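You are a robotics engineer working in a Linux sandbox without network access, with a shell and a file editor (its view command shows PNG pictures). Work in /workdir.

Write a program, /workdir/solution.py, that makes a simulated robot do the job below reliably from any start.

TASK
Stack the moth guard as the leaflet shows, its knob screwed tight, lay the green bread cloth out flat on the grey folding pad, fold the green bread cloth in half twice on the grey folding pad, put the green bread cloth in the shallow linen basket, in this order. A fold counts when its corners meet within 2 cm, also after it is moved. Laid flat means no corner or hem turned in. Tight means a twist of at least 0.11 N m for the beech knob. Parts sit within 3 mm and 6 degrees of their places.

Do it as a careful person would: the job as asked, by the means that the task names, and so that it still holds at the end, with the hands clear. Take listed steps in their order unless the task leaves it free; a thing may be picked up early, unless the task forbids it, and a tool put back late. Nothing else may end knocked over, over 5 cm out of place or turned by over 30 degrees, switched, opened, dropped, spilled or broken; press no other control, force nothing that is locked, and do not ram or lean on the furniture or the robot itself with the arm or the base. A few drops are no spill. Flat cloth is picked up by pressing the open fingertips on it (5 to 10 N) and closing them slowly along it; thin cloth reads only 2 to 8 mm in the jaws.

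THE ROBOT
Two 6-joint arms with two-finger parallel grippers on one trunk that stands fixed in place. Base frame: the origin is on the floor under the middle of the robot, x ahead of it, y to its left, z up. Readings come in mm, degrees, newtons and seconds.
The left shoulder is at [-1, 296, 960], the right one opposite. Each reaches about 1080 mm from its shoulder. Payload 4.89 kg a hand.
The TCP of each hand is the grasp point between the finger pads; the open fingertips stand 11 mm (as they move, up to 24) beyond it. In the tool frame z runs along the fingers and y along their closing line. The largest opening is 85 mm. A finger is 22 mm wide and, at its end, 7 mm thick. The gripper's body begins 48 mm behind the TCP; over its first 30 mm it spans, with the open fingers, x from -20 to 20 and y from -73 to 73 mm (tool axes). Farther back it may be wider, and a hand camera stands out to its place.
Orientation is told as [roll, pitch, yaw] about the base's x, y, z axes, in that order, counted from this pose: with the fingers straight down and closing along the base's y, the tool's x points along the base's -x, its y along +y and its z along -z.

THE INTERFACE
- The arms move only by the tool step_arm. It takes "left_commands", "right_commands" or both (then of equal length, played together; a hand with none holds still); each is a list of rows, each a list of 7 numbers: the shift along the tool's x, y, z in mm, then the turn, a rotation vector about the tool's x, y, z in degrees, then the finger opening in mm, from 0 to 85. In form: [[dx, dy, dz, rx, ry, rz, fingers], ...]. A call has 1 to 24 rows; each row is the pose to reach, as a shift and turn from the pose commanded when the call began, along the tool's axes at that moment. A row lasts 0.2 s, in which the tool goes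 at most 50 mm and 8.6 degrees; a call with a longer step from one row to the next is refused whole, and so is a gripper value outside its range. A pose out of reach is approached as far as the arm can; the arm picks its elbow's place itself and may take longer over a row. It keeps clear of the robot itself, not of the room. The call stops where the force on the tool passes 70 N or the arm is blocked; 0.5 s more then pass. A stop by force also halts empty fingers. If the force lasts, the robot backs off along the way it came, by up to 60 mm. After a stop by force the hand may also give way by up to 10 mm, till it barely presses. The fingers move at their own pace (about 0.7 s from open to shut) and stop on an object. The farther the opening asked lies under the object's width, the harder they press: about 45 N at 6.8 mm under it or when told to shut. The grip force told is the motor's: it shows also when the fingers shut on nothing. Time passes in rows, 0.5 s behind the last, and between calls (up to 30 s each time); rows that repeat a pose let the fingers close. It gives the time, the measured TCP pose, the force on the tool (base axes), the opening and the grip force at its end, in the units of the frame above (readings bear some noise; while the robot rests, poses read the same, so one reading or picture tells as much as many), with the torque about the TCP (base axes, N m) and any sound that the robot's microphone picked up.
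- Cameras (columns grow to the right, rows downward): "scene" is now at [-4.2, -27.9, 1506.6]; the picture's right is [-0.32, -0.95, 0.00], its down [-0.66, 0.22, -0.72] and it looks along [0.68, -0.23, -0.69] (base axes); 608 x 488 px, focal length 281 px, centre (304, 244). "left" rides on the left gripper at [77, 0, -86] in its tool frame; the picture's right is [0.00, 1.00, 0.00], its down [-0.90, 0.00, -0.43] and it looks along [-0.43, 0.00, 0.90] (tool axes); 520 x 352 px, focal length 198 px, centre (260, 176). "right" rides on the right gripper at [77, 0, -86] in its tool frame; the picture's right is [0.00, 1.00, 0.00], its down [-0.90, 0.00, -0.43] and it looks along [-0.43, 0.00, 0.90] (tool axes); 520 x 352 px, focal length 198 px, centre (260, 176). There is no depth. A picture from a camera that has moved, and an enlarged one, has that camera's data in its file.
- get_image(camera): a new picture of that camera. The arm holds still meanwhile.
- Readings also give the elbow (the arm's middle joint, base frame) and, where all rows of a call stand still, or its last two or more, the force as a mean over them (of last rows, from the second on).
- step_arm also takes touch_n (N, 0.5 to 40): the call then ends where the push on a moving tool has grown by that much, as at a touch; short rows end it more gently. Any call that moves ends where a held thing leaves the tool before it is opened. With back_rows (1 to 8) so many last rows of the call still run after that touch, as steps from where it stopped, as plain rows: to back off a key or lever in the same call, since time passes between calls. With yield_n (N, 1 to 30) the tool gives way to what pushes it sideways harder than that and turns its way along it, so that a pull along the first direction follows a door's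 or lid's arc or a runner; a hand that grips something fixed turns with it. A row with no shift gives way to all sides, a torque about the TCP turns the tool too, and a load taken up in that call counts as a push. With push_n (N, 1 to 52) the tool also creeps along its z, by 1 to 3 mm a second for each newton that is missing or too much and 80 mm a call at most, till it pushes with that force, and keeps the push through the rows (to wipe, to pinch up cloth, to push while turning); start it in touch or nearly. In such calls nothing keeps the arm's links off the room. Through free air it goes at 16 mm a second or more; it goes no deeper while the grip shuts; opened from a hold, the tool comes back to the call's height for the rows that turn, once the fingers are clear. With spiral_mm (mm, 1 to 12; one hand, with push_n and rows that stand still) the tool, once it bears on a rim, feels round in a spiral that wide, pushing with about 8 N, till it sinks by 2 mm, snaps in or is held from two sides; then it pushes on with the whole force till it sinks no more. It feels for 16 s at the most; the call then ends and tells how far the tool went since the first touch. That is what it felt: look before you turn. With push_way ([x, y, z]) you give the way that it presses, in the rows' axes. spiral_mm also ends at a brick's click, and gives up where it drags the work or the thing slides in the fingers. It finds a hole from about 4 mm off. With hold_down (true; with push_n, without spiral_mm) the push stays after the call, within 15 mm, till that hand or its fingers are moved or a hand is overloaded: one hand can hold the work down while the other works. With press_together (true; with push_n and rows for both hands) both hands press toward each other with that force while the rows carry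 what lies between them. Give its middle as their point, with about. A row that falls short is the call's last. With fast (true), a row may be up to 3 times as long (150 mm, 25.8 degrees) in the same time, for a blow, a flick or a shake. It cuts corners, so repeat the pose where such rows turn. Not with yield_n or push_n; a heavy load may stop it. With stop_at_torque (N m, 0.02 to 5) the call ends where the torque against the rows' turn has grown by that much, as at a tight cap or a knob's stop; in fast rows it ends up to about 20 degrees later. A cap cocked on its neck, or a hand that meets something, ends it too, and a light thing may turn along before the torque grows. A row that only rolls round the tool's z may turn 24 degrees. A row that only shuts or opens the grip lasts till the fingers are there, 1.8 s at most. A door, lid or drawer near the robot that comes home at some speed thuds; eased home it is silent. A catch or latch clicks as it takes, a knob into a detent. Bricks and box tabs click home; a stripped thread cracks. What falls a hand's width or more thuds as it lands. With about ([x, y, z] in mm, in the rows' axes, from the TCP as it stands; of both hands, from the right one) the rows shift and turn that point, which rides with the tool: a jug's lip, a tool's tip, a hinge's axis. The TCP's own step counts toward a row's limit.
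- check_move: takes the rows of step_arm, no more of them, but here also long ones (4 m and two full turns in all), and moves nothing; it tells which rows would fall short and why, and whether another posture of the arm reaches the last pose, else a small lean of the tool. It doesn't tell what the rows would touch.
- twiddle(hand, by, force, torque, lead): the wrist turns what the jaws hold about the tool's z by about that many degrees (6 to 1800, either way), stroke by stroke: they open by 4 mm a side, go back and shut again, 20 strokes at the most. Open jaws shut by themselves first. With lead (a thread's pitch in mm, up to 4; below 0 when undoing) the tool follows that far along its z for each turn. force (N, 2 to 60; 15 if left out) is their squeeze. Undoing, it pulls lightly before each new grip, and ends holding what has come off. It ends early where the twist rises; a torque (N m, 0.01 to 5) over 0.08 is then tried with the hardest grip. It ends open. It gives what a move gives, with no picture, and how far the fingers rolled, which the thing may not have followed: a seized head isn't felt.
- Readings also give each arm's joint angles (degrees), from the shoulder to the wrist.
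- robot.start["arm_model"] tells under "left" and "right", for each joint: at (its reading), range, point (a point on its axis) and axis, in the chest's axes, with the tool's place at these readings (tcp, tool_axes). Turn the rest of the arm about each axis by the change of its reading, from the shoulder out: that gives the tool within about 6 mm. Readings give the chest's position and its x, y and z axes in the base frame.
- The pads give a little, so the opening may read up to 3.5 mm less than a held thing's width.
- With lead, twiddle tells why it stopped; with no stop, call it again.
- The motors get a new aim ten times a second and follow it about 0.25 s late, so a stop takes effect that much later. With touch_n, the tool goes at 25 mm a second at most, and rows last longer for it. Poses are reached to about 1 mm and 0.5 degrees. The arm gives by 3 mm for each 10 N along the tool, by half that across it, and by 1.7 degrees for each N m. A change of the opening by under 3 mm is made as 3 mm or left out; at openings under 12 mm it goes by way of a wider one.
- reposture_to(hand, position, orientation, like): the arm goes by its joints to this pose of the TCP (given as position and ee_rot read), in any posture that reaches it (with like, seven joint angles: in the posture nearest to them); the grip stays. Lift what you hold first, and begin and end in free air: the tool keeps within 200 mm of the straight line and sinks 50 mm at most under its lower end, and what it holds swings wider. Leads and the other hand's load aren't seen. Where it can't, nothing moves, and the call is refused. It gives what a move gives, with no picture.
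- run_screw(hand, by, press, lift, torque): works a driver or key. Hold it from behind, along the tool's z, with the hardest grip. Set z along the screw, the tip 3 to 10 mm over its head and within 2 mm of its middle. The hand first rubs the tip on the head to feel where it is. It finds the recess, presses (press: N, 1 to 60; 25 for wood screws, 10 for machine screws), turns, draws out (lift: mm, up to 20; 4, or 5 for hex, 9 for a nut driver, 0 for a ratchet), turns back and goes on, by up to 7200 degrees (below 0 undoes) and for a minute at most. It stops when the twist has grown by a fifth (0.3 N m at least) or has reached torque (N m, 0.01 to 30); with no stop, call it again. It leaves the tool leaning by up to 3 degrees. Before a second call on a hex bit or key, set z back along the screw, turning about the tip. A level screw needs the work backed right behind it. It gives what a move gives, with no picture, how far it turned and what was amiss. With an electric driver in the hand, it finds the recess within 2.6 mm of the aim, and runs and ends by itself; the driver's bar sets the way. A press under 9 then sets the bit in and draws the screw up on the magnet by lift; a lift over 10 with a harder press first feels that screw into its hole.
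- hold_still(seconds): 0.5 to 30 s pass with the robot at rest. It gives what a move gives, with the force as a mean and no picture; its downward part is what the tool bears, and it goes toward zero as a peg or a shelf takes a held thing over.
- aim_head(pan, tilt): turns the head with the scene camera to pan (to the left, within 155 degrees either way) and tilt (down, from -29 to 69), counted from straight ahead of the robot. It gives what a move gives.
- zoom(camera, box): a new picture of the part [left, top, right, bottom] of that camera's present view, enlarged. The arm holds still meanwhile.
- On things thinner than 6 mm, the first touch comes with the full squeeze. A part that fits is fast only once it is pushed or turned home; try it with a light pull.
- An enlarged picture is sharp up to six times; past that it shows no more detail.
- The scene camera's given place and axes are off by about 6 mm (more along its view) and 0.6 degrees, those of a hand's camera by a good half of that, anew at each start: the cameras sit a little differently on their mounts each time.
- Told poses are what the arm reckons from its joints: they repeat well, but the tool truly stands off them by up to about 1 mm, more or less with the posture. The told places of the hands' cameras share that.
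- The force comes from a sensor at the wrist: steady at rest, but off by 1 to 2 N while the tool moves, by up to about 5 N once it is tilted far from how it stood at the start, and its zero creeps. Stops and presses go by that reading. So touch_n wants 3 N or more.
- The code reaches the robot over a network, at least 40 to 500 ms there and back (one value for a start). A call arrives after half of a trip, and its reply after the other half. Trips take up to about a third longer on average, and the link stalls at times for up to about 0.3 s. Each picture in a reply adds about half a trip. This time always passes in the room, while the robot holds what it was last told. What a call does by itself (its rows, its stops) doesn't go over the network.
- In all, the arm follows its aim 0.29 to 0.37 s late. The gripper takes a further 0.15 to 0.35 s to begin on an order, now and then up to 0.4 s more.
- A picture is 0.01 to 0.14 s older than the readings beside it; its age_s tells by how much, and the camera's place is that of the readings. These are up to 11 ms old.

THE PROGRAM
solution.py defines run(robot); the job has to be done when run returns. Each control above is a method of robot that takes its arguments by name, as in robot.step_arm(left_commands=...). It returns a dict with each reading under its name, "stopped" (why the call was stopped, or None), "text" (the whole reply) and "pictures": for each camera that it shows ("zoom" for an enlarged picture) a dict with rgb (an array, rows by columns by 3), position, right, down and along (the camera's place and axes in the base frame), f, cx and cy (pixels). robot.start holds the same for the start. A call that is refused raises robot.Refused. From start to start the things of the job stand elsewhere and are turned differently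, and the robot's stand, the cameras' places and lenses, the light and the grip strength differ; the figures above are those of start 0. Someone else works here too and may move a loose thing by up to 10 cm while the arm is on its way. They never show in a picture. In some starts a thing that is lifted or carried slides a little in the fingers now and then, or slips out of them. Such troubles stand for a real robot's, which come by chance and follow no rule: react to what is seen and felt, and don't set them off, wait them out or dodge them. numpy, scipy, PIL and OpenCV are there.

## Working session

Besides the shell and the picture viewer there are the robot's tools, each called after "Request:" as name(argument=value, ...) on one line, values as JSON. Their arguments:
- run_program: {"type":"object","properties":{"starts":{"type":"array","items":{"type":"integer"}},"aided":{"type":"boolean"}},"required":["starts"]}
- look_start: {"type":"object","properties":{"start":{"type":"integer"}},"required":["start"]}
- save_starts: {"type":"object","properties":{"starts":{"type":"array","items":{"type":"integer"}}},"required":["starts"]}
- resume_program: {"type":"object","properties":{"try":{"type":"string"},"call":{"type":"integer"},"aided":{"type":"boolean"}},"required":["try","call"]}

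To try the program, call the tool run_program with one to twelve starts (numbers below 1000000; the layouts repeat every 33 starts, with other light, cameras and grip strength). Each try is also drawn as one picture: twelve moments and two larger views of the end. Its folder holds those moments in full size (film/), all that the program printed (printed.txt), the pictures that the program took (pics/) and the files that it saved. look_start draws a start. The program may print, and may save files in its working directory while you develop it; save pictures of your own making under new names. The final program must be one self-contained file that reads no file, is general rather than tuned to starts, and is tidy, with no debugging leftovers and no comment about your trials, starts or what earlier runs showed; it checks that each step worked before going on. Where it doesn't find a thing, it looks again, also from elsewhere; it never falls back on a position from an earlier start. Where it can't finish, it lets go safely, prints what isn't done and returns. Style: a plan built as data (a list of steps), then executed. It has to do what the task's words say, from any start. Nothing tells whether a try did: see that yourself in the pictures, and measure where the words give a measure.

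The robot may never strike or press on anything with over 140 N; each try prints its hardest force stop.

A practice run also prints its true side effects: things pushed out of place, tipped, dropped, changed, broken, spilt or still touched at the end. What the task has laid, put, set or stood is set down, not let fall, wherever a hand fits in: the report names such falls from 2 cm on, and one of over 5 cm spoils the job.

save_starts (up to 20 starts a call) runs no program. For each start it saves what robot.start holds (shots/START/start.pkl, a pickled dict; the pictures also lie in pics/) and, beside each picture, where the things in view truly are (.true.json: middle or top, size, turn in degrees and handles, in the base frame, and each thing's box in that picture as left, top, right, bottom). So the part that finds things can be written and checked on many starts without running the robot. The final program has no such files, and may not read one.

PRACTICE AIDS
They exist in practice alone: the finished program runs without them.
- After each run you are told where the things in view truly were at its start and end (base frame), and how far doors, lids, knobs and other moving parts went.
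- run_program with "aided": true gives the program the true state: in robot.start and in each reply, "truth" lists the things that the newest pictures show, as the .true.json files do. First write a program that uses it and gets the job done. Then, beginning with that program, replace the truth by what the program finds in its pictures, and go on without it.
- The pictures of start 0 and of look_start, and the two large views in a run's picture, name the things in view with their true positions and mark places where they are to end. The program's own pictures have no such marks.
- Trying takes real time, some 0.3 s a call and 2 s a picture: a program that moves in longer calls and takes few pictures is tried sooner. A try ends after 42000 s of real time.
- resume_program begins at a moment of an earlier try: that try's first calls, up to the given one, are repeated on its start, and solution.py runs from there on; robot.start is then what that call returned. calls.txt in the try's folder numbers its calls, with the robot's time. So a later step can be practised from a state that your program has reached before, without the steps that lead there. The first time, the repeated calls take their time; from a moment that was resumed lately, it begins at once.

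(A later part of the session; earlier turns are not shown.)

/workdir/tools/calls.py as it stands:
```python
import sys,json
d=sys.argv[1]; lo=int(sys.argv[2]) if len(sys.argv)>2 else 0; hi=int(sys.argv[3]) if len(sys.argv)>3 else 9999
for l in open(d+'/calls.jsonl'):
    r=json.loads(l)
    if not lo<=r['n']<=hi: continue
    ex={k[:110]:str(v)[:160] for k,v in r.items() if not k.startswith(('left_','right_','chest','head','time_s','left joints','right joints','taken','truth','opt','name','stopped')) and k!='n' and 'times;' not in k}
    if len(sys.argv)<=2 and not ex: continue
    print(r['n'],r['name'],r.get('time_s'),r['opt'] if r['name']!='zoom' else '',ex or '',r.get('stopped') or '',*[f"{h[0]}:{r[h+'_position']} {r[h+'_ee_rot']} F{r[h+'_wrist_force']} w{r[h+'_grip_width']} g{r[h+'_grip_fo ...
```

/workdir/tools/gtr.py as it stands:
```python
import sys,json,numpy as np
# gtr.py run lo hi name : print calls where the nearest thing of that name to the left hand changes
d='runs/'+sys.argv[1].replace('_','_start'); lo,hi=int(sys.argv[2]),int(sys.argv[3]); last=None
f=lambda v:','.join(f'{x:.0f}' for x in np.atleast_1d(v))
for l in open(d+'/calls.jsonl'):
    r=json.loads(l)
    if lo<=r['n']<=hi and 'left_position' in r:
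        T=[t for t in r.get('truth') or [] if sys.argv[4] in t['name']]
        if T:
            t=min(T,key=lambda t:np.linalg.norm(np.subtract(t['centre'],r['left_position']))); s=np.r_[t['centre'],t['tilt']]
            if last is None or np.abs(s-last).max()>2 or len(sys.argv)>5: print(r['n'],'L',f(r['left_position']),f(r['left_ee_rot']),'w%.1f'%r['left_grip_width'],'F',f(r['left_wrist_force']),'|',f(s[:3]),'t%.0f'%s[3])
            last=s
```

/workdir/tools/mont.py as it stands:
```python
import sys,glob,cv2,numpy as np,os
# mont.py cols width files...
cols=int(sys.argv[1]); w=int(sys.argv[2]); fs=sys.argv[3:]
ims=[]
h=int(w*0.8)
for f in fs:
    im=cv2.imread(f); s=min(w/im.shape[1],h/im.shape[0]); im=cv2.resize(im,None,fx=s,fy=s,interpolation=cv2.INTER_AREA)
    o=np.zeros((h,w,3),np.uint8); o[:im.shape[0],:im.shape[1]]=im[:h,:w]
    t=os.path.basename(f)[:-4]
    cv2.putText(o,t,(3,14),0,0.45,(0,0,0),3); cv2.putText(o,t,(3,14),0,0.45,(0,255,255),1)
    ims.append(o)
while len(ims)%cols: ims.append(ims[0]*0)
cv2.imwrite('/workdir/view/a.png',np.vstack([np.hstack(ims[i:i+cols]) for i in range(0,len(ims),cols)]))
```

```bash
cd /workdir && sed -n 1,60p runs/048_start782/log.txt | cut -c1-200 | head -40; python3 tools/gtr.py 048_782 54 72 knob; python3 tools/calls.py runs/048_start782 56 70 left | cut -c1-220
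```

```text
[  40|21|39s] .see_basket True [743,-712.3,792.8] 4.00 132.00 0.59
[  44|22|44s] .offset [-0.8,1.7,-5.7] [2.4,0.7,0.9]
[  44|22|44s] .grey folding pad [824.4,-331.3,746.8]
[  44|22|44s] .PAD -1.00
[  44|22|44s] .basket [743,-712.3,792.8]
[  51|24|50s] .scan [[0,0]] [788.1,-46.4] r0.71 r0.69 r0.66 r0.63 s0.82 s0.80 s0.76 k0.68 k0.55 k0.50 k0.39 k0.37 k0.36
[  80|31|71s] .grasp 10.06 -2.32
[  89|35|76s] .rod [0.1,-1] tip -4.10 tilt 0
[ 108|40|91s] .top 1 32.13 1.10
[ 112|42|94s] .scan [[0,0]] [787.1,-52] r0.69 r0.68 r0.66 s0.82 s0.81 s0.80 k0.70 k0.56
[ 138|48|109s] .grasp 10.10 -0.02
[ 146|52|115s] .rod [0.3,-0.4] tip -4.10 tilt 0
[ 169|57|129s] .top 2 55.87 1.10
[ 173|59|132s] .scan [[0,0]] [787.3,-51.4] r0.69 r0.68 r0.66 s0.81 s0.80 k0.68 k0.57 k0.38 k0.36
[ 176|61|137s] knobfit 0.76 1.00
[ 198|67|155s] .grasp 10.85 0.03
[ 202|68|158s] STOP step_arm stopped in row 8 (left hand): the held thing left the tool; the commanded pose is now the measured one
[ 202|68|158s] ## Could not stand the knob clear of the growing stack: stopped in row 8 (left hand): the held thing left the tool; the commanded pose is now t
[ 210|72|170s] .scan [[0,0]] [787.3,-51.4] r0.70 r0.67 r0.66 s0.81 s0.80 k0.81 k0.55 k0.50 k0.37
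[ 217|75|182s] knobfit 0.87 1.00
[ 221|77|190s] SHORT left hand out of reach, approa row 8 (row 8: joint 3 at its end (1 is at the shoulder); short by 5.0 mm and 0.0 degrees)
[ 221|77|190s] ## Could not stand the knob clear of the growing stack: a hand did not reach its place.
[ 228|80|200s] .scan [[0,0]] [787.3,-51.4] r0.71 r0.67 r0.66 s0.80 s0.75 k0.81 k0.57 k0.52 k0.37 k0.36
[ 235|83|213s] knobfit 0.87 1.00
[ 239|85|220s] SHORT left hand out of reach, approa row 8 (row 8: joint 3 at its end (1 is at the shoulder); short by 5.0 mm and 0.0 degrees)
[ 239|85|220s] ## Could not stand the knob clear of the growing stack: a hand did not reach its place.
[ 242|86|226s] LEFT ['stand the kn']
[ 263|97|257s] .edge [-234,0.8] -0.58 219.00 [48,48]
[ 267|101|264s] .SWEEP
[ 267|101|264s] open 0.22
[ 267|101|264s] hem False
[ 381|124|313s] .tip [82,-40,-21]
[ 441|132|332s] .tip [57,-13,-37]
[ 500|140|353s] .tip [41,-28,-12]
[ 534|142|367s] ## Could not lay the cloth out flat: the lowest corner of the cloth eludes the jaws.
[ 576|151|393s] .SWEEP
[ 576|151|393s] open 0.17
[ 576|151|393s] hem False
[ 708|168|432s] .tip [45,-51,-37]
[ 788|177|454s] .tip [27,128,-11]
54 L 789,-44,944 -0,50,80 w44.1 F -1,-1,2 | 871,-74,769 t0
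68 L 853,-6,972 -0,-15,-27 w0.0 F -0,-1,1 | 947,-230,762 t179
69 L 853,-6,972 0,-15,-27 w15.9 F 0,-1,1 | 944,-229,761 t180
56 step_arm 127.8 {}  
57 step_arm 129.2 {}  
58 step_arm 132.4 {}  
59 zoom None   
60 step_arm 137.0 {}  
61 zoom None   
62 step_arm 142.3 {}  
63 step_arm 146.1 {}  
64 step_arm 147.9 {}  
65 step_arm 151.2 {'touch_n': 3}  stopped in row 6 (left hand): the force on the tool changed by as much as was asked; the commanded pose now lies on the row's line, as far along as the tool got
66 step_arm 152.6 {'touch_n': None}  
67 step_arm 155.0 {}  
68 step_arm 158.0 {} {'heard': 'thud'} stopped in row 8 (left hand): the held thing left the tool; the commanded pose is now the measured one
69 step_arm 159.8 {}  
70 step_arm 164.2 {}  
```

```bash
cd /workdir && python3 tools/foldstat.py 048; grep -A1 "FOLD 4" runs/048_start*/log.txt | grep true | cut -c1-200
```

```text
760:358 | l l48 o15>14 in18 hb16 ht22 E -5,-1 | r l42 o14>14 in11 hb25 ht19 E 7,-1 
761:372 | l l48 o13>9 in21 hb26 ht22 E 4,-3 | r l36 o14>17 in13 hb25 ht18 E 8,-7 
768:578 | l l48 o14>12 in13 hb20 ht15 E 9,-1 | r l45 o11>14 in10 hb27 ht20 E 7,-1 
769:516 | l l48 o15>15 in16 hb26 ht28 E -1,-4 | r l48 o15>15 in12 hb25 ht21 E 4,-3 
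774:378 | l l48 o16>13 in15 hb28 ht26 E 2,-8 | r l48 o14>13 in12 hb26 ht11 E 15,-8 
774:626 | l l48 o13>11 in17 hb17 ht17 E -0,-1 | r l48 o16>15 in13 hb26 ht18 E 8,-2 
781:358 | l l48 o13>11 in19 hb20 ht15 E 5,3 | r l48 o10>16 in9 hb24 ht22 E 3,4 
786:406 | l l48 o15>13 in18 hb43 ht45 E -2,-6 | r l48 o13>16 in15 hb26 ht16 E 10,-5 
787:456 | l l48 o14>12 in15 hb36 ht52 E -11,-7 | r l48 o10>12 in14 hb26 ht15 E 10,-2 
788:310 | l l48 o14>12 in17 hb22 ht20 E 2,1 | r l48 o12>15 in14 hb20 ht23 E -1,2 
788:644 | l l48 o11>10 in11 hb30 ht39 E -10,-9 | r l48 o12>12 in15 hb21 ht20 E 2,-6 
791:368 | l l48 o11>22 in32 hb29 ht20 E 9,17 | r l48 o8>28 in12 hb23 ht34 E -11,26 
791:459 | l l48 o14>11 in18 hb18 ht17 E 2,-0 | r l48 o12>14 in12 hb28 ht19 E 11,-6 

760:395 l42 o16,16>18,19 trail 1,8>8,-8 top 2,-2 hb28,20 ht22 E 2,0 max 11
761:409 l36 o5,18>27,31 trail 6,15>9,-8 top -1,-2 hb30,21 ht33 E -8,-8 max 14
768:615 l45 o19,17>22,20 trail -0,7>5,-1 top 3,1 hb31,26 ht25 E 4,3 max 9
769:553 l48 o18,12>20,18 trail 3,4>1,-2 top 5,-7 hb26,25 ht22 E 4,-1 max 13
774:663 l48 o14,14>20,20 trail 2,8>14,-14 top -1,2 hb27,13 ht20 E -1,-4 max 20
781:395 l48 o16,17>18,24 trail -5,4>16,-16 top -3,6 hb31,15 ht25 E -3,-4 max 23
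786:443 l48 o18,13>21,17 trail -5,-9>-0,-1 top 6,-4 hb27,28 ht24 E 2,7 max 11
787:493 l48 o12,18>16,21 trail 1,9>3,3 top -6,9 hb28,25 ht23 E 4,-2 max 12
788:347 l48 o16,17>18,22 trail -4,0>15,-19 top -3,3 hb40,25 ht25 E 7,-5 max 24
788:681 l48 o10,21>13,22 trail 6,2>-0,-4 top -9,10 hb26,26 ht21 E 4,3 max 15
791:496 l48 o17,17>21,23 trail 5,12>9,-6 top 1,3 hb29,20 ht24 E 0,2 max 11

runs/048_start760/log.txt-[2044|395|958s]    true 11 [[-0,1],[2,-1],[3,-4],[-5,4]]
runs/048_start760/log.txt-[2055|401|970s]    true 11 [[-0,1],[2,-1],[3,-4],[-5,4]]
runs/048_start760/log.txt-[2227|417|1019s]    true 14 [[2,-0],[-3,-5],[-4,-2],[4,7]]
runs/048_start761/log.txt-[1847|409|931s]    true 14 [[-4,-5],[-3,-3],[-1,8],[8,0]]
runs/048_start761/log.txt-[1856|415|941s]    true 14 [[-4,-5],[-3,-3],[-1,8],[8,0]]
runs/048_start761/log.txt-[2008|431|989s]    true 17 [[-4,2],[-3,3],[6,0],[0,-6]]
runs/048_start768/log.txt-[3179|615|1482s]    true 9 [[-4,-1],[0,1],[3,2],[1,-2]]
runs/048_start768/log.txt-[3188|621|1494s]    true 9 [[-4,-1],[0,1],[3,2],[1,-2]]
runs/048_start768/log.txt-[3323|637|1543s]    true 9 [[-1,5],[2,-3],[1,-2],[-2,1]]
runs/048_start769/log.txt-[2838|553|1189s]    true 13 [[4,-4],[-0,3],[-2,1],[-2,-1]]
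runs/048_start769/log.txt-[2846|559|1198s]    true 13 [[4,-4],[-0,3],[-2,1],[-2,-1]]
runs/048_start769/log.txt-[2965|575|1245s]    true 16 [[-3,-5],[5,-3],[-0,3],[-2,5]]
runs/048_start774/log.txt-[3359|663|1473s]    true 20 [[0,-3],[-1,-1],[7,-5],[-6,9]]
runs/048_start774/log.txt-[3368|669|1484s]    true 20 [[0,-3],[-1,-1],[7,-5],[-6,9]]
runs/048_start774/log.txt-[3494|685|1532s]    true 18 [[-2,-1],[-1,-0],[-5,-5],[9,6]]
runs/048_start781/log.txt-[1820|395|858s]    true 23 [[9,-6],[-7,10],[0,-5],[-3,1]]
runs/048_start781/log.txt-[1827|401|866s]    true 23 [[9,-6],[-7,10],[0,-5],[-3,1]]
runs/048_start781/log.txt-[1959|417|914s]    true 21 [[-7,-6],[9,8],[-4,-3],[1,0]]
runs/048_start786/log.txt-[1921|443|1003s]    true 11 [[4,1],[-1,-3],[-1,-4],[-2,6]]
runs/048_start786/log.txt-[1930|449|1013s]    true 11 [[4,1],[-1,-3],[-1,-4],[-2,6]]
runs/048_start786/log.txt-[2101|465|1062s]    true 16 [[3,-7],[-7,4],[-3,4],[7,-1]]
runs/048_start787/log.txt-[3021|493|1152s]    true 12 [[-4,-0],[-1,4],[5,-6],[-0,3]]
runs/048_start787/log.txt-[3029|499|1162s]    true 12 [[-4,-0],[-1,4],[5,-6],[-0,3]]
runs/048_start787/log.txt-[3162|515|1214s]    true 12 [[0,3],[4,-0],[-2,-7],[-2,5]]
runs/048_start788/log.txt-[1556|347|791s]    true 24 [[5,-4],[2,-1],[4,-7],[-11,12]]
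runs/048_start788/log.txt-[3856|681|1512s]    true 15 [[-2,7],[-2,0],[-2,-4],[7,-3]]
runs/048_start788/log.txt-[3868|687|1526s]    true 15 [[-2,7],[-2,0],[-2,-4],[7,-3]]
runs/048_start788/log.txt-[4030|703|1575s]    true 14 [[6,1],[1,3],[-4,4],[-2,-8]]
runs/048_start791/log.txt-[2267|496|1074s]    true 11 [[-1,-0],[1,3],[4,-4],[-4,2]]
runs/048_start791/log.txt-[2276|502|1084s]    true 11 [[-1,-0],[1,3],[4,-4],[-4,2]]
runs/048_start791/log.txt-[2425|518|1130s]    true 9 [[-1,2],[3,-4],[-4,-2],[2,4]]
```

```bash
cd /workdir && cat tools/trace.py; cat tools/foldstat.py; python3 tools/trace.py 048_781:358-395; python3 tools/trace.py 048_788:310-347
```

```text
import sys,re; sys.path.insert(0,'tools')
from lib import *
g=load('a_base.py'); globals().update(g)
# trace.py run:lo-hi ... corners and hand tips in the edge frame
for a in sys.argv[1:]:
    r,w=a.split(':'); d='runs/'+r.replace('_','_start'); ns=[n for x in w.split(',') for n in range(int(x.split('-')[0]),int(x.split('-')[-1])+1)]
    l=open(d+'/state.txt').readlines()[-1]; m=re.search(r"'edge':_fr\(np.array\((\[.*?\])\),([-\d.e]+)",l); E=Frame(np.array(eval(m[1])),float(m[2])); print(a,re.search(r"'lean':(\{.*?\})",l)[1])
    f=lambda p:','.join(f'{v:.0f}' for v in (*E.local(p),p[2]-E.centre[2]))
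    for l in open(d+'/calls.jsonl'):
        r=json.loads(l)
        if r['n'] in ns:
            t=[t for t in r.get('truth') or [] if 'own_corners' in t]; o=[]
            for h in HANDS:
                ax=Rotation.from_euler('xyz',r[h+'_ee_rot'],degrees=True).as_matrix()@FINGERS_DOWN if h+'_ee_rot' in r else None
                if ax is not None: o.append(f"{h[0].upper()} {f(np.array(r[h+'_position'])+24*ax[:,2])} w{r[h+'_grip_width']:.1f}")
            print(r['n'],*o,'|',*([f(np.array(c)) for c in t[0]['own_corners']] if t else []))
import sys,re; sys.path.insert(0,'tools')
from lib import *
g=load('a_base.py'); globals().update(g)
# per fold: lean, overhang in jaws, top minus bottom (x,y) per side
np.set_printoptions(linewidth=200)
f=lambda v:','.join(f'{x:.0f}' for x in np.atleast_1d(v))
out={1:[],2:[]}
for d in sorted(sum((glob.glob(f'runs/{a}_*') for a in sys.argv[1:]),[])):
    l=open(d+'/state.txt').readlines()[-1]; m=re.search(r"'edge':_fr\(np.array\((\[.*?\])\),([-\d.e]+)",l)
    if not m: continue
    E=Frame(np.array(eval(m[1])),float(m[2])); lean=eval(re.search(r"'lean':(\{.*?\})",l)[1])
    R={r['n']:r for r in map(json.loads,open(d+'/calls.jsonl'))}
    def C(n):
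        c=np.array([t for t in R[n]['truth'] if 'own_corners' in t][0]['own_corners']); return np.c_[E.local(c),c[:,2]-E.centre[2]]
    def H(n,h):
        ax=Rotation.from_euler('xyz',R[n][h+'_ee_rot'],degrees=True).as_matrix()@FINGERS_DOWN; p=np.array(R[n][h+'_position'])+24*ax[:,2]; return np.r_[E.local(p),p[2]-E.centre[2]]
    n0=None
    for l in open(d+'/log.txt'):
        if '.clamp' in l: n0=int(l.split('|')[1]) if ',' in l else None
        if 'FOLD' in l and n0 and 15<int(l.split('|')[1])-n0<20:
            n=int(l.split('|')[1]); k=int(l.split('FOLD')[1].split()[0])//2; a,b,c,e=C(n0-2),C(n0+2),C(n-6),C(n)
            top=np.argsort(a[:,0])[:2]; bot=np.argsort(a[:,0])[2:]; s=f'{d[-3:]}:{n} '
            ov=lambda i,h:norm((b[i]-H(n0+2,h))[[0,2]])
            if k==1:
                top=top[np.argsort(-a[top,1])]; bot=bot[np.argsort(-a[bot,1])]
                for i,j,h in zip(top,bot,HANDS): s+=f'| {h[0]} l{lean[h]} o{-a[i,0]:.0f}>{ov(i,h):.0f} in{abs(b[i,1]-H(n0+2,h)[1]):.0f} hb{H(n-6,h)[0]-c[j,0]:.0f} ht{H(n-6,h)[0]-e[i,0]:.0f} E {f((e[i]-e[j])[:2])} '
            else:
                top=top[np.argsort(e[top,2])]; bot=bot[np.argsort(a[bot,2])]; h='right'
                s+=f'l{lean[h]} o{f(-a[top,0])}>{f([ov(i,h) for i in top])} trail {f((a[bot[1]]-a[bot[0]])[:2])}>{f((e[bot[1]]-e[bot[0]])[:2])} top {f((e[top[1]]-e[top[0]])[:2])} hb{f(H(n-6,h)[0]-c[bot,0])} ht{H(n-6,h)[0]-e[top,0].mean():.0f} E {f((e[top].mean(0)-e[bot].mean(0))[:2])} max {np.linalg.norm(e[:,None]-e,axis=-1).max():.0f}'
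            out[k].append(s); n0=None
for k in out: print('\n'.join(out[k])); print()
048_781:358-395 {'left':48,'right':48}
358 | 28,-192,2 25,-196,1 29,169,1 34,172,1
359 L -141,784,306 w85.1 R 203,0,330 w85.1 | 28,-192,2 25,-196,1 29,169,1 34,172,1
360 | 28,-192,2 25,-196,1 29,169,1 34,172,1
361 L -141,784,305 w85.1 R 240,0,359 w85.1 | 28,-192,2 25,-196,1 29,169,1 34,172,1
362 | 28,-192,2 25,-196,1 29,169,1 34,172,1
363 L -141,784,305 w85.1 R 114,-13,11 w85.1 | 28,-192,2 25,-196,1 29,169,1 34,172,1
364 L -141,784,305 w85.1 R 114,-13,-11 w85.1 | 28,-192,2 25,-196,1 29,169,1 34,172,1
365 L -141,784,305 w85.1 R 189,41,-11 w85.8 | 364,-46,2 368,-49,1 8,-53,1 8,-48,2
366 L -141,784,305 w85.1 R 189,40,27 w85.1 | 364,-46,2 369,-49,1 9,-53,1 8,-48,2
367 L -141,784,305 w85.1 R 204,-2,328 w85.1 | 364,-46,2 369,-49,1 9,-53,1 8,-48,2
368 | 364,-46,2 369,-49,1 9,-53,1 8,-48,2
369 L -141,784,305 w85.1 R 241,-2,357 w85.1 | 364,-46,2 369,-49,1 9,-53,1 8,-48,2
370 | 364,-46,2 369,-49,1 9,-53,1 8,-48,2
371 L -141,784,305 w85.1 R 62,37,9 w85.1 | 364,-46,2 369,-49,1 9,-53,1 8,-48,2
372 | 364,-46,2 369,-49,1 9,-53,1 8,-48,2
373 L -141,784,305 w85.1 R 62,37,-11 w85.1 | 364,-46,2 369,-49,1 9,-53,1 8,-48,2
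374 L -141,784,305 w85.1 R 41,70,-11 w85.1 | 339,-33,3 345,-37,1 -13,-20,0 -15,-15,1
375 L -141,784,305 w85.1 R 41,70,28 w85.1 | 340,-33,3 345,-37,1 -16,-19,-5 -17,-13,-3
376 L -25,259,129 w70.4 R 20,44,87 w70.4 | 340,-33,3 345,-37,1 -16,-19,-5 -17,-13,-3
377 L 26,150,-9 w70.4 R 26,18,-11 w70.4 | 340,-33,3 345,-37,1 -16,-19,-5 -17,-13,-3
378 L -1,149,5 w2.6 R -1,-5,4 w3.8 | 338,-30,3 343,-34,1 -15,-19,15 -18,-12,20
379 L 9,150,52 w2.6 R 9,-6,49 w2.9 | 337,-30,3 342,-34,1 -4,-19,61 -7,-12,65
380 L 9,151,52 w2.6 R 10,-7,49 w2.9 | 336,-30,3 342,-34,1 -3,-20,61 -7,-13,65
381 L -38,149,264 w2.6 R -40,-6,263 w2.9 | -53,-19,-72 -71,-11,-85 -53,-19,275 -57,-12,280
382 L 224,149,205 w2.6 R 223,-6,206 w2.9 | 54,-18,5 38,-2,1 210,-20,217 206,-13,222
383 L 109,150,72 w2.6 R 108,-6,73 w2.9 | 56,-19,5 39,-3,1 95,-20,85 92,-12,90
384 | 56,-19,5 39,-3,1 95,-20,85 92,-12,90
385 | 56,-19,5 39,-3,1 95,-20,85 92,-12,90
386 L 91,149,57 w2.6 R 80,-6,58 w2.9 | 56,-19,5 39,-3,1 66,-19,70 63,-12,74
387 | 56,-19,5 39,-3,1 66,-19,70 63,-12,74
388 | 56,-19,5 39,-3,1 66,-19,70 63,-12,75
389 L 79,153,12 w2.6 R 68,-4,14 w2.9 | 53,-18,3 37,1,1 54,-17,25 51,-9,30
390 L 23,152,71 w30.4 R 12,-4,73 w29.4 | 54,-18,1 38,-1,1 45,-16,3 42,-10,4
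391 L -139,784,308 w84.8 R 12,-4,73 w29.4 | 54,-18,1 38,-1,1 45,-16,3 42,-10,4
392 L -139,783,308 w84.8 R 202,0,330 w85.1 | 54,-18,1 38,-1,1 45,-16,3 42,-10,4
393 | 54,-18,1 38,-1,1 45,-16,3 42,-10,4
394 L -139,783,308 w84.8 R 240,-0,359 w85.1 | 54,-18,1 38,-1,1 45,-16,3 42,-10,4
395 | 54,-18,1 38,-1,1 45,-16,3 42,-10,4
048_788:310-347 {'left':48,'right':48}
310 | 55,170,1 57,171,2 53,-193,2 54,-195,1
311 L -116,746,307 w84.8 R 189,-1,325 w85.2 | 55,170,1 57,171,2 53,-193,2 54,-195,1
312 | 55,170,1 57,171,2 53,-193,2 54,-195,1
313 L -116,746,307 w84.8 R 228,-1,353 w85.2 | 55,170,1 57,171,2 53,-193,2 54,-195,1
314 | 55,170,1 57,171,2 53,-193,2 54,-195,1
315 L -116,746,307 w84.8 R 136,-13,12 w85.2 | 55,170,1 57,171,2 53,-193,2 54,-195,1
316 L -116,746,307 w84.8 R 137,-13,-11 w85.2 | 55,170,1 57,171,2 53,-193,2 54,-195,1
317 L -116,746,307 w84.8 R 188,41,-11 w85.6 | 8,-53,1 7,-50,2 368,-36,2 372,-36,1
318 L -116,746,307 w84.8 R 188,40,27 w85.2 | 8,-53,1 7,-50,2 368,-36,2 372,-36,1
319 L -116,746,307 w84.8 R 189,-2,323 w85.2 | 8,-53,1 7,-50,2 368,-36,2 372,-36,1
320 | 8,-53,1 7,-50,2 368,-36,2 372,-36,1
321 L -116,746,307 w84.8 R 227,-1,352 w85.2 | 8,-53,1 7,-50,2 368,-36,2 372,-36,1
322 | 8,-53,1 7,-50,2 368,-36,2 372,-36,1
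323 L -116,746,307 w84.8 R 61,35,10 w85.2 | 8,-53,1 7,-50,2 368,-36,2 372,-36,1
324 | 8,-53,1 7,-50,2 368,-36,2 372,-36,1
325 L -116,746,307 w84.8 R 61,35,-11 w85.2 | 8,-53,1 7,-50,2 368,-36,2 372,-36,1
326 L -116,746,307 w84.8 R 40,68,-11 w85.2 | -13,-18,0 -15,-15,2 341,-29,2 345,-29,1
327 L -116,746,307 w84.8 R 40,68,28 w85.2 | -16,-17,-5 -17,-14,-2 341,-29,2 345,-29,1
328 L -21,252,128 w70.0 R 19,44,87 w70.4 | -16,-17,-5 -17,-14,-2 341,-29,2 345,-29,1
329 L 25,149,-10 w70.0 R 27,19,-11 w70.4 | -16,-17,-5 -17,-14,-2 341,-29,2 345,-29,1
330 L -3,149,5 w2.4 R -1,-5,4 w3.6 | -15,-18,16 -17,-14,19 341,-27,2 343,-28,1
331 L 9,149,50 w2.4 R 10,-6,49 w2.4 | -4,-18,61 -7,-15,64 339,-28,2 342,-28,1
332 L 8,150,50 w2.4 R 10,-6,49 w2.4 | -5,-19,60 -6,-15,64 339,-28,2 342,-28,1
333 L -39,150,263 w2.4 R -39,-6,263 w2.4 | -54,-19,275 -55,-15,278 -32,-23,-75 -47,-13,-87
334 L 225,151,204 w2.4 R 224,-6,205 w2.4 | 210,-19,216 208,-15,220 51,-20,3 36,-2,4
335 L 110,150,72 w2.4 R 109,-6,73 w2.4 | 95,-19,85 92,-15,88 53,-21,3 38,-4,4
336 | 95,-19,85 92,-15,88 53,-21,3 38,-4,4
337 | 95,-20,85 92,-15,88 53,-21,3 38,-4,4
338 L 87,150,58 w2.4 R 87,-6,58 w2.4 | 73,-19,70 70,-15,73 53,-21,3 38,-4,4
339 | 73,-19,70 70,-15,73 53,-21,3 38,-4,4
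340 | 73,-19,70 70,-15,73 53,-21,3 38,-4,4
341 L 76,151,13 w2.4 R 77,-5,13 w2.4 | 63,-18,25 61,-15,28 53,-20,1 38,-2,1
342 L 19,151,72 w30.4 R 20,-6,73 w30.4 | 54,-18,4 51,-15,6 54,-21,2 38,-3,2
343 L -117,747,307 w85.2 R 21,-5,73 w30.4 | 54,-18,4 51,-15,6 54,-21,2 38,-3,2
344 L -117,747,307 w85.2 R 189,-2,324 w85.2 | 54,-18,4 51,-15,6 54,-21,2 38,-3,2
345 | 54,-18,4 51,-15,6 54,-21,2 38,-3,2
346 L -118,746,307 w85.2 R 229,-3,353 w85.2 | 54,-18,4 51,-15,6 54,-21,2 38,-3,2
347 | 54,-18,4 51,-15,6 54,-21,2 38,-3,2
```

```bash
cd /workdir && ls runs/048_start781/ | grep -E "p3(5|6|7|8|9).*png"; rm -f view/a.png; python3 tools/mont.py 4 480 runs/048_start781/p370_*.png runs/048_start781/p384_*.png runs/048_start781/p385_*.png runs/048_start781/p395_*.png runs/048_start788/p322_*.png runs/048_start788/p336_*.png runs/048_start788/p337_*.png runs/048_start788/p347_*.png runs/048_start769/p528_*.png runs/048_start769/p542_*.png runs/048_start769/p543_*.png runs/048_start769/p553_*.png
```

```text
p350_l.png
p351_r.png
p356_rz.png
p358_rz.png
p360_rz.png
p362_rz.png
p368_rz.png
p370_rz.png
p372_r.png
p384_l.png
p385_r.png
p387_l.png
p388_r.png
p393_rz.png
p395_rz.png
p397_r.png
p399_rz.png
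```

View /workdir/view/a.png

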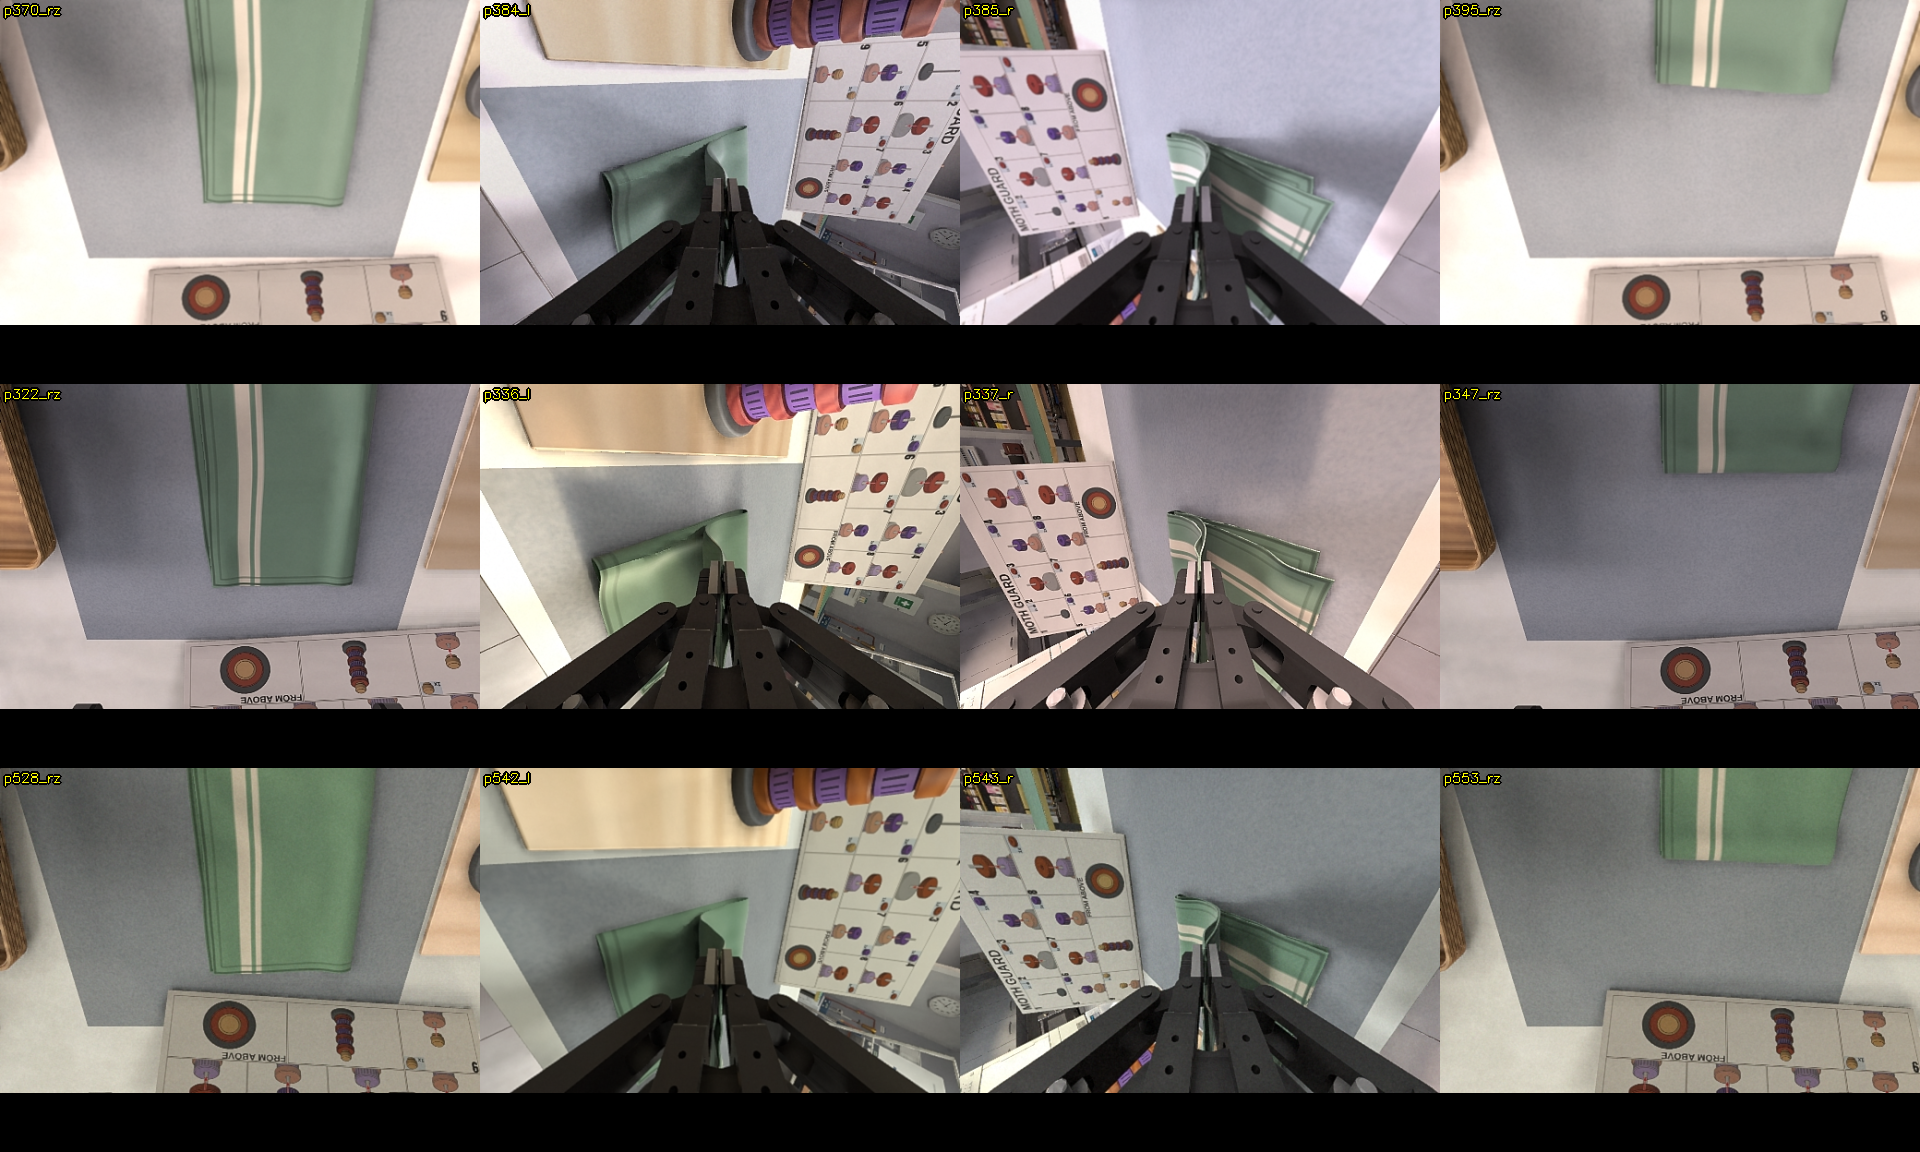

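```bash
cd /workdir && python3 tools/foldstat.py 040 041 042 048 > /tmp/fs.txt; grep trail /tmp/fs.txt | awk '{print $1,$2,$5,"top",$7,$11,$NF}' | column -c 200; cat > tools/trail.py <<'E'
import sys,re,glob,cv2,numpy as np
rows=[l.split() for l in open('/tmp/fs.txt') if 'trail' in l]
ims=[]
for r in rows[-24:]:
    s,n=r[0].split(':'); n=int(n); d=sorted(glob.glob(f'runs/04[0128]_start{s}')+glob.glob(f'runs/0[5-9]?_start{s}')+glob.glob(f'runs/049_start{s}'))[0]
    f=[f'{d}/p{k}_l.png' for k in range(n-12,n-9) if glob.glob(f'{d}/p{k}_l.png')][0]
    im=cv2.imread(f)[120:290,100:300]; im=cv2.resize(im,None,fx=1.6,fy=1.6,interpolation=cv2.INTER_CUBIC)
    cv2.putText(im,r[0]+' '+r[4],(2,14),0,0.5,(0,0,255),2); ims.append(im)
while len(ims)%6: ims.append(ims[0]*0)
cv2.imwrite('view/a.png',np.vstack([np.hstack(ims[i:i+6]) for i in range(0,len(ims),6)]))
E
rm -f view/a.png; python3 tools/trail.py
```

```text
bash: column: command not found
```

View /workdir/view/a.png

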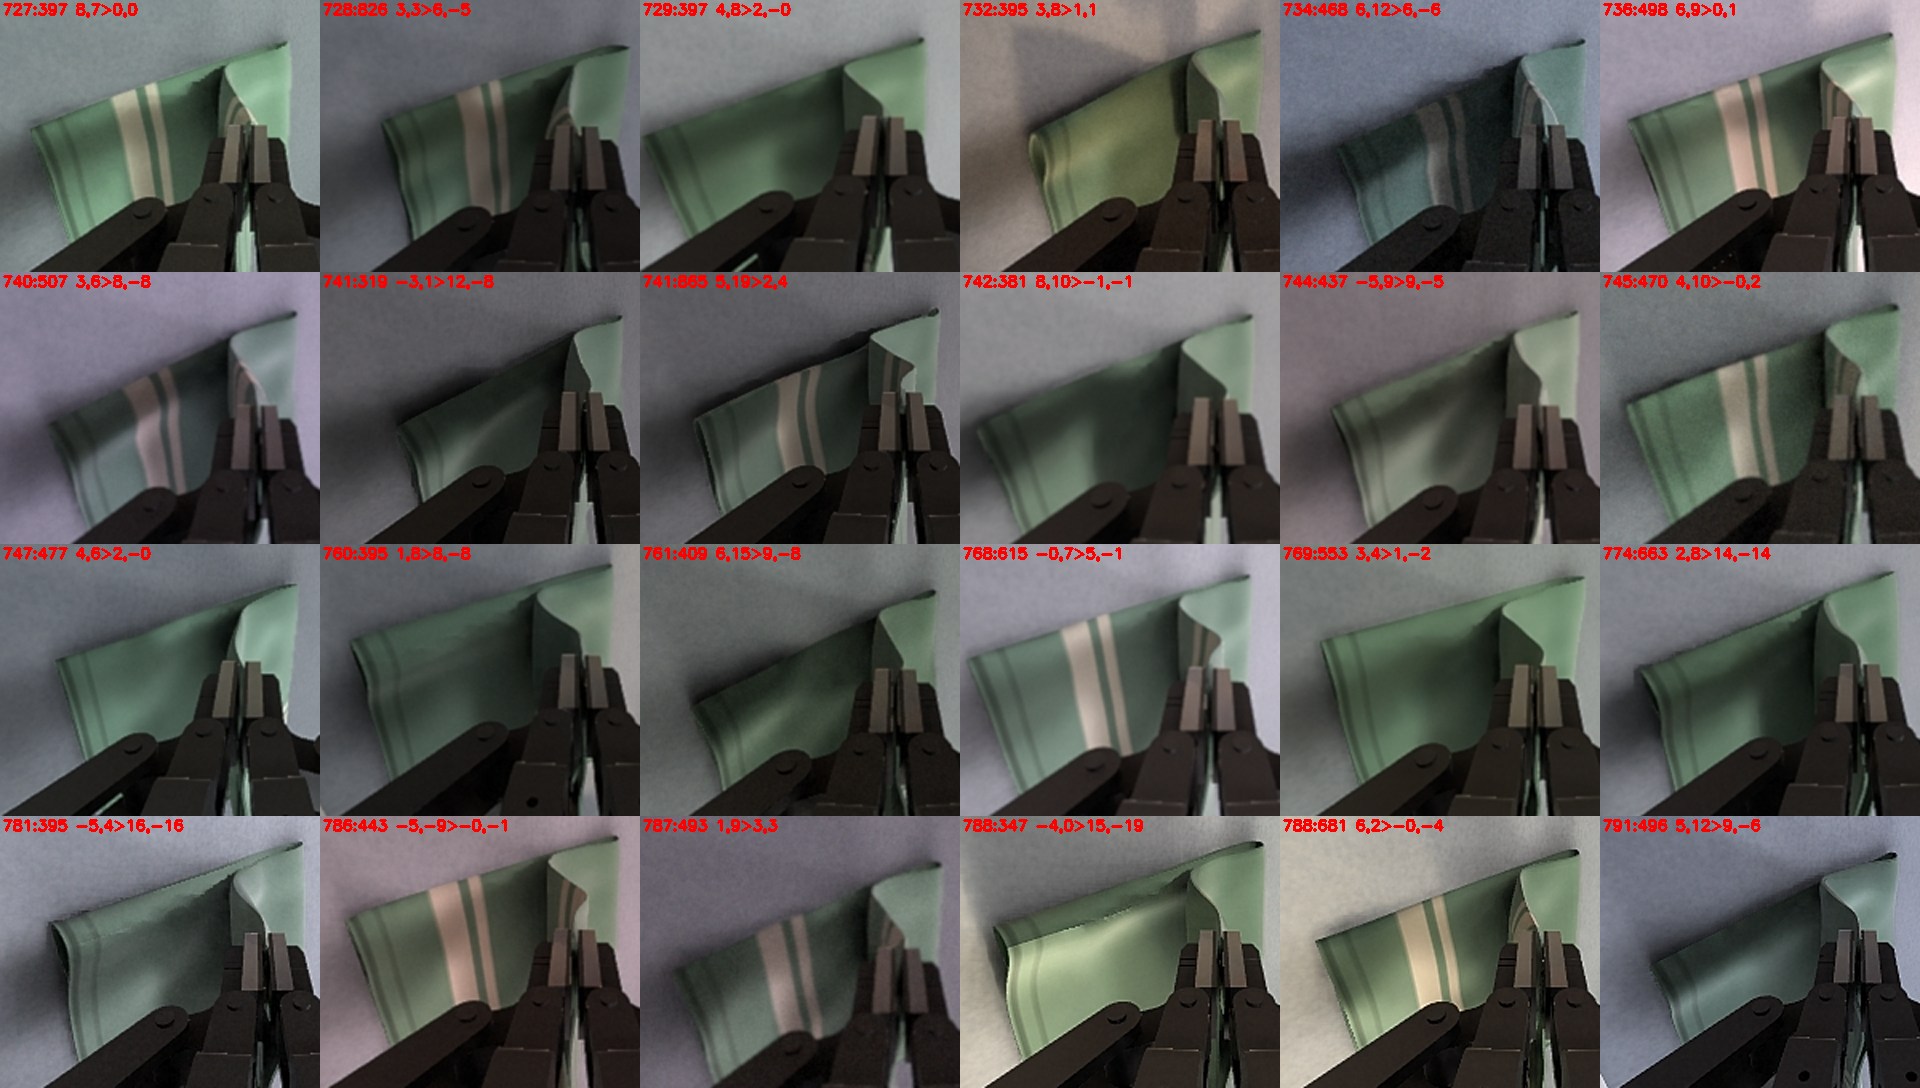

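```bash
cd /workdir; for s in 782 785; do echo == $s; sed -n '/\.edge/,$p' runs/048_start$s/log.txt | grep -v -E "SWEEP|\.corner|hem False" | sed -E 's/^\[ *[0-9]+\|([0-9]+)\|[0-9]+s\] /\1 /' | cut -c1-90 | tr '\n' ';'; echo; done
```

```text
== 782
97 .edge [-234,0.8] -0.58 219.00 [48,48];101 open 0.22;124 .tip [82,-40,-21];132 .tip [57,-13,-37];140 .tip [41,-28,-12];142 ## Could not lay the cloth out flat: the lowest corner of the cloth eludes the jaws.;151 open 0.17;168 .tip [45,-51,-37];177 .tip [27,128,-11];185 .tip [98,-67,-52];188 ## Could not lay the cloth out flat: the lowest corner of the cloth eludes the jaws.;197 open 0.16;208 .tip [2,-4,-0];209 took 177 l2/16 r0/57;219 .tip [2,1,-0];220 took 429 l2/15 r0/14;230 .tip [4,-1,-2];231 took 440 l2/15 r0/14;233 str 519 l2/14 r0/16;245 str 313 l2/14 r3/22;246 cover 0;256 .tip [5,3,-1];257 took 437 l2/14 r0/12;267 .tip [0,-3,-0];268 took 451 l2/18 r0/10;270 str 519 l2/17 r0/13;282 str 289 l2/17 r3/24;283 cover 0;293 .tip [2,3,2];294 took 410 l2/16 r0/21;304 .tip [1,-5,-2];305 took 409 l2/16 r0/19;307 str 519 l2/18 r0/23;319 str 313 l2/16 r1/19;320 cover 320;339 open 0.95 [4,2,1,4] [359,366,339,366] sk21 bl4 rg36 0.91 z [2,16,2,24];348 .clamp [1.5,2.7];349 hem True;351 str 347 l2/20 r1/19;352 cover 350;371 open 0.92 [4,2,1,3] [359,367,336,356] sk30 bl4 rg30 0.95 z [1,14,4,25];383 .tip [1,-1,3];384 took 454 l0/16 r2/19;386 str 518 l0/15 r2/17;398 str 310 l0/14 r1/16;399 cover 0;409 .tip [2,1,-0];410 took 434 l0/13 r2/13;420 .tip [-2,1,2];421 took 420 l0/13 r2/13;423 str 519 l0/12 r2/12;435 str 304 l0/14 r1/26;436 cover 288;455 open 0.93 [7,5,2,1] [357,361,340,368] sk21 bl7 rg38 0.84 z [1,1,1,1];464 .clamp [1.5,2.1];465 hem True;467 str 341 l0/17 r1/16;468 cover 350;487 open 0.94 [8,4,2,2] [357,362,338,367] sk17 bl8 rg36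 0.84 z [1,1,1,1];487 ## Could not lay the cloth out flat: the cloth does not come to lie flat.;492 open 0.94 [8,4,2,2] [357,362,338,367] sk17 bl8 rg36 0.84 z [1,1,1,1];501 .clamp [1.5,2.1];502 hem True;504 str 343 l0/16 r1/16;505 cover 350;524 open 0.95 [6,4,2,2] [360,363,341,368] sk19 bl6 rg34 0.84 z [1,1,1,1];536 .tip [21,-2,-3];537 took 442 l3/29 r1/14;539 str 499 l3/29 r1/13;551 str 310 l3/28 r2/13;552 cover 296;591 .tip [-20,-12,-29];592 took 426 l0/20 r2/13;594 str 468 l0/23 r2/15;606 str 292 l0/22 r3/23;607 cover 0;623 .tip [0,-0,-0];624 took 346 l0/19 r2/9;634 .tip [21,-12,-10];635 took 437 l0/29 r2/10;636 ## Could not lay the cloth out flat: the cloth has slipped from the jaws.;645 open 0.26;669 .tip [55,-131,-87];678 .tip [2,-100,-46];686 .tip [111,-155,-100];689 ## Could not lay the cloth out flat: the lowest corner of the cloth eludes the jaws.;699 open 0.15;716 .tip [4,-4,-2];717 took 280 l2/10 r0/50;727 .tip [1,3,5];728 took 411 l2/11 r0/23;738 .tip [1,-3,1];739 took 425 l2/15 r0/24;741 str 512 l2/17 r0/26;753 str 305 l2/16 r3/31;754 cover 284;773 open 0.93 [6,5,1,7] [359,366,343,355] sk36 bl7 rg24 0.86 z [1,1,6,1];782 .clamp [1.5,2.1];783 hem True;785 str 341 l2/19 r3/16;786 cover 350;805 open 0.94 [6,5,1,12] [357,366,345,355] sk31 bl12 rg23 0.86 z [1,1,6,1];810 TIME;
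== 785
232 .edge [-205.5,0.4] -0.03 195.00 [48,45];236 open 0.27;247 .tip [42,-22,-16];255 .tip [101,-38,-26];263 .tip [44,-21,-8];265 ## Could not lay the cloth out flat: the lowest corner of the cloth eludes the jaws.;274 open 0.17;285 .tip [-0,2,2];286 took 186 l2/20 r3/76;296 .tip [2,2,-0];297 took 447 l2/18 r0/9;307 .tip [1,1,2];308 took 439 l2/14 r0/10;310 str 519 l2/13 r0/10;322 str 311 l2/14 r3/18;323 cover 328;364 .tip [8,-8,8];365 took 465 l2/13 r0/13;367 str 519 l2/14 r0/11;379 str 287 l2/14 r1/11;380 cover 312;407 open 0.87 [1,1,1,10] [272,370,369,371] sk21 bl10 rg20 0.85 z [12,12,14,24];430 .tip [-7,4,8];431 took 239 l0/22 r2/211;447 .tip [59,-14,-12];448 took 383 l0/22 r2/52;458 .tip [-0,2,2];459 took 405 l0/15 r2/49;461 str 505 l0/16 r2/49;473 str 470 l0/15 r2/17;474 cover 0;484 .tip [6,-2,6];485 took 410 l0/15 r2/21;495 .tip [80,-53,-12];503 .tip [-3,5,4];504 took 409 l0/26 r2/22;506 str 510 l0/27 r2/21;518 str 405 l0/26 r2/61;519 cover 0;529 .tip [-1,-3,2];530 took 413 l0/25 r2/10;540 .tip [-5,-7,10];541 took 436 l0/28 r2/9;543 str 519 l0/25 r2/10;555 str 303 l0/25 r1/23;556 cover 296;600 .tip [4,-3,2];601 took 268 l0/21 r2/194;611 .tip [1,-0,0];612 took 422 l0/18 r2/10;622 .tip [4,-1,2];623 took 438 l0/7 r2/10;625 str 519 l0/7 r2/10;637 str 345 l0/7 r3/21;638 cover 324;665 ## Could not lay the cloth out flat: the cloth does not come to lie flat.;709 .tip [7,-2,8];710 took 241 l0/24 r2/189;720 .tip [-1,-2,2];721 took 419 l0/24 r2/12;731 .tip [3,-0,2];732 took 450 l0/16 r2/12;734 str 519 l0/15 r2/12;746 str 319 l0/15 r3/9;747 cover 0;757 .tip [4,-1,4];758 took 417 l0/13 r2/18;768 .tip [7,2,4];769 took 418 l0/17 r2/15;771 str 516 l0/18 r2/16;783 str 313 l0/18 r1/10;784 cover 0;794 .tip [1,-5,6];795 took 413 l0/17 r2/19;805 .tip [4,3,8];806 took 420 l0/18 r2/17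;808 str 507 l0/16 r2/16;820 str 318 l0/17 r1/20;821 cover 316;862 .tip [3,2,6];863 took 457 l0/20 r2/15;865 str 519 l0/20 r2/15;877 str 307 l0/20 r1/18;878 cover 336;900 TIME;
```

```bash
cd /workdir && rm -f view/a.png; d=runs/048_start782; e=runs/048_start785; python3 tools/mont.py 5 384 $d/p120_*.png $d/p122_*.png $d/p124_*.png $d/p246_*.png $d/p283_*.png $d/p339_*.png $d/p371_*.png $d/p455_*.png $d/p524_*.png $d/p805_*.png $e/p247_*.png $e/p33[4-9]_*.png $e/p34[0-9]_*.png $e/p407_*.png $e/p474_*.png $e/p519_*.png $e/p66[3-5]_*.png $e/p747_*.png $e/p784_*.png; sed -n '/|323|/,/|364|/p' $e/log.txt | cut -c1-150
```

```text
[1667|323|740s] cover 328
[1714|330|758s] .SWEEP
[1765|342|783s] .SWEEP
[1781|350|797s] .SWEEP
[1781|350|797s] hem False
[1852|364|834s] .tip [8,-8,8][ WARN:0@0.087] global loadsave.cpp:275 findDecoder imread_('runs/048_start785/p33[4-9]_*.png'): can't open/read file: check file path/integrity
Traceback (most recent call last):
  File "/workdir/tools/mont.py", line 7, in <module>
    im=cv2.imread(f); s=min(w/im.shape[1],h/im.shape[0]); im=cv2.resize(im,None,fx=s,fy=s,interpolation=cv2.INTER_AREA)
                              ^^^^^^^^
AttributeError: 'NoneType' object has no attribute 'shape'
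```

View /workdir/view/a.png

```text
The path /workdir/view/a.png does not exist. Please provide a valid path.
```

```bash
cd /workdir && ls runs/048_start785/ | grep png | awk -F_ '{printf "%s ",$1}' | cut -c200-900; rm -f view/a.png; d=runs/048_start782; e=runs/048_start785; python3 tools/mont.py 5 384 $(ls $d/p120_*.png $d/p122_*.png $d/p124_*.png $d/p246_*.png $d/p283_*.png $d/p339_*.png $d/p371_*.png $d/p455_*.png $d/p524_*.png $d/p805_*.png $e/p247_*.png $e/p330_*.png $e/p342_*.png $e/p350_*.png $e/p407_*.png $e/p474_*.png $e/p519_*.png $e/p665_*.png $e/p747_*.png $e/p784_*.png 2>/dev/null)
```

```text
p127 p128 p134 p136 p142 p144 p145 p151 p153 p162 p168 p170 p171 p177 p179 p187 p189 p195 p197 p220 p234 p236 p243 p245 p247 p251 p253 p255 p259 p261 p263 p272 p274 p281 p283 p285 p292 p294 p296 p303 p305 p307 p314 p316 p323 p328 p330 p340 p342 p348 p350 p360 p362 p364 p371 p373 p380 p385 p387 p397 p399 p405 p407 p414 p416 p418 p420 p422 p424 p426 p428 p430 p437 p439 p441 p443 p445 p447 p454 p456 p458 p465 p467 p474 p480 p482 p484 p491 p493 p495 p499 p501 p503 p510 p512 p519 p525 p527 p529 p536 p538 p540 p547 p549 p556 p561 p563 p573 p575 p581 p583 p590 p592 p594 p596 p598 p600 p607 p609 p611 p618 p620 p622 p629 p631 p638 p643 p645 p655 p657 p663 p665 p668 p670 p676 p678 p684 p686 p693 p695 p
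```

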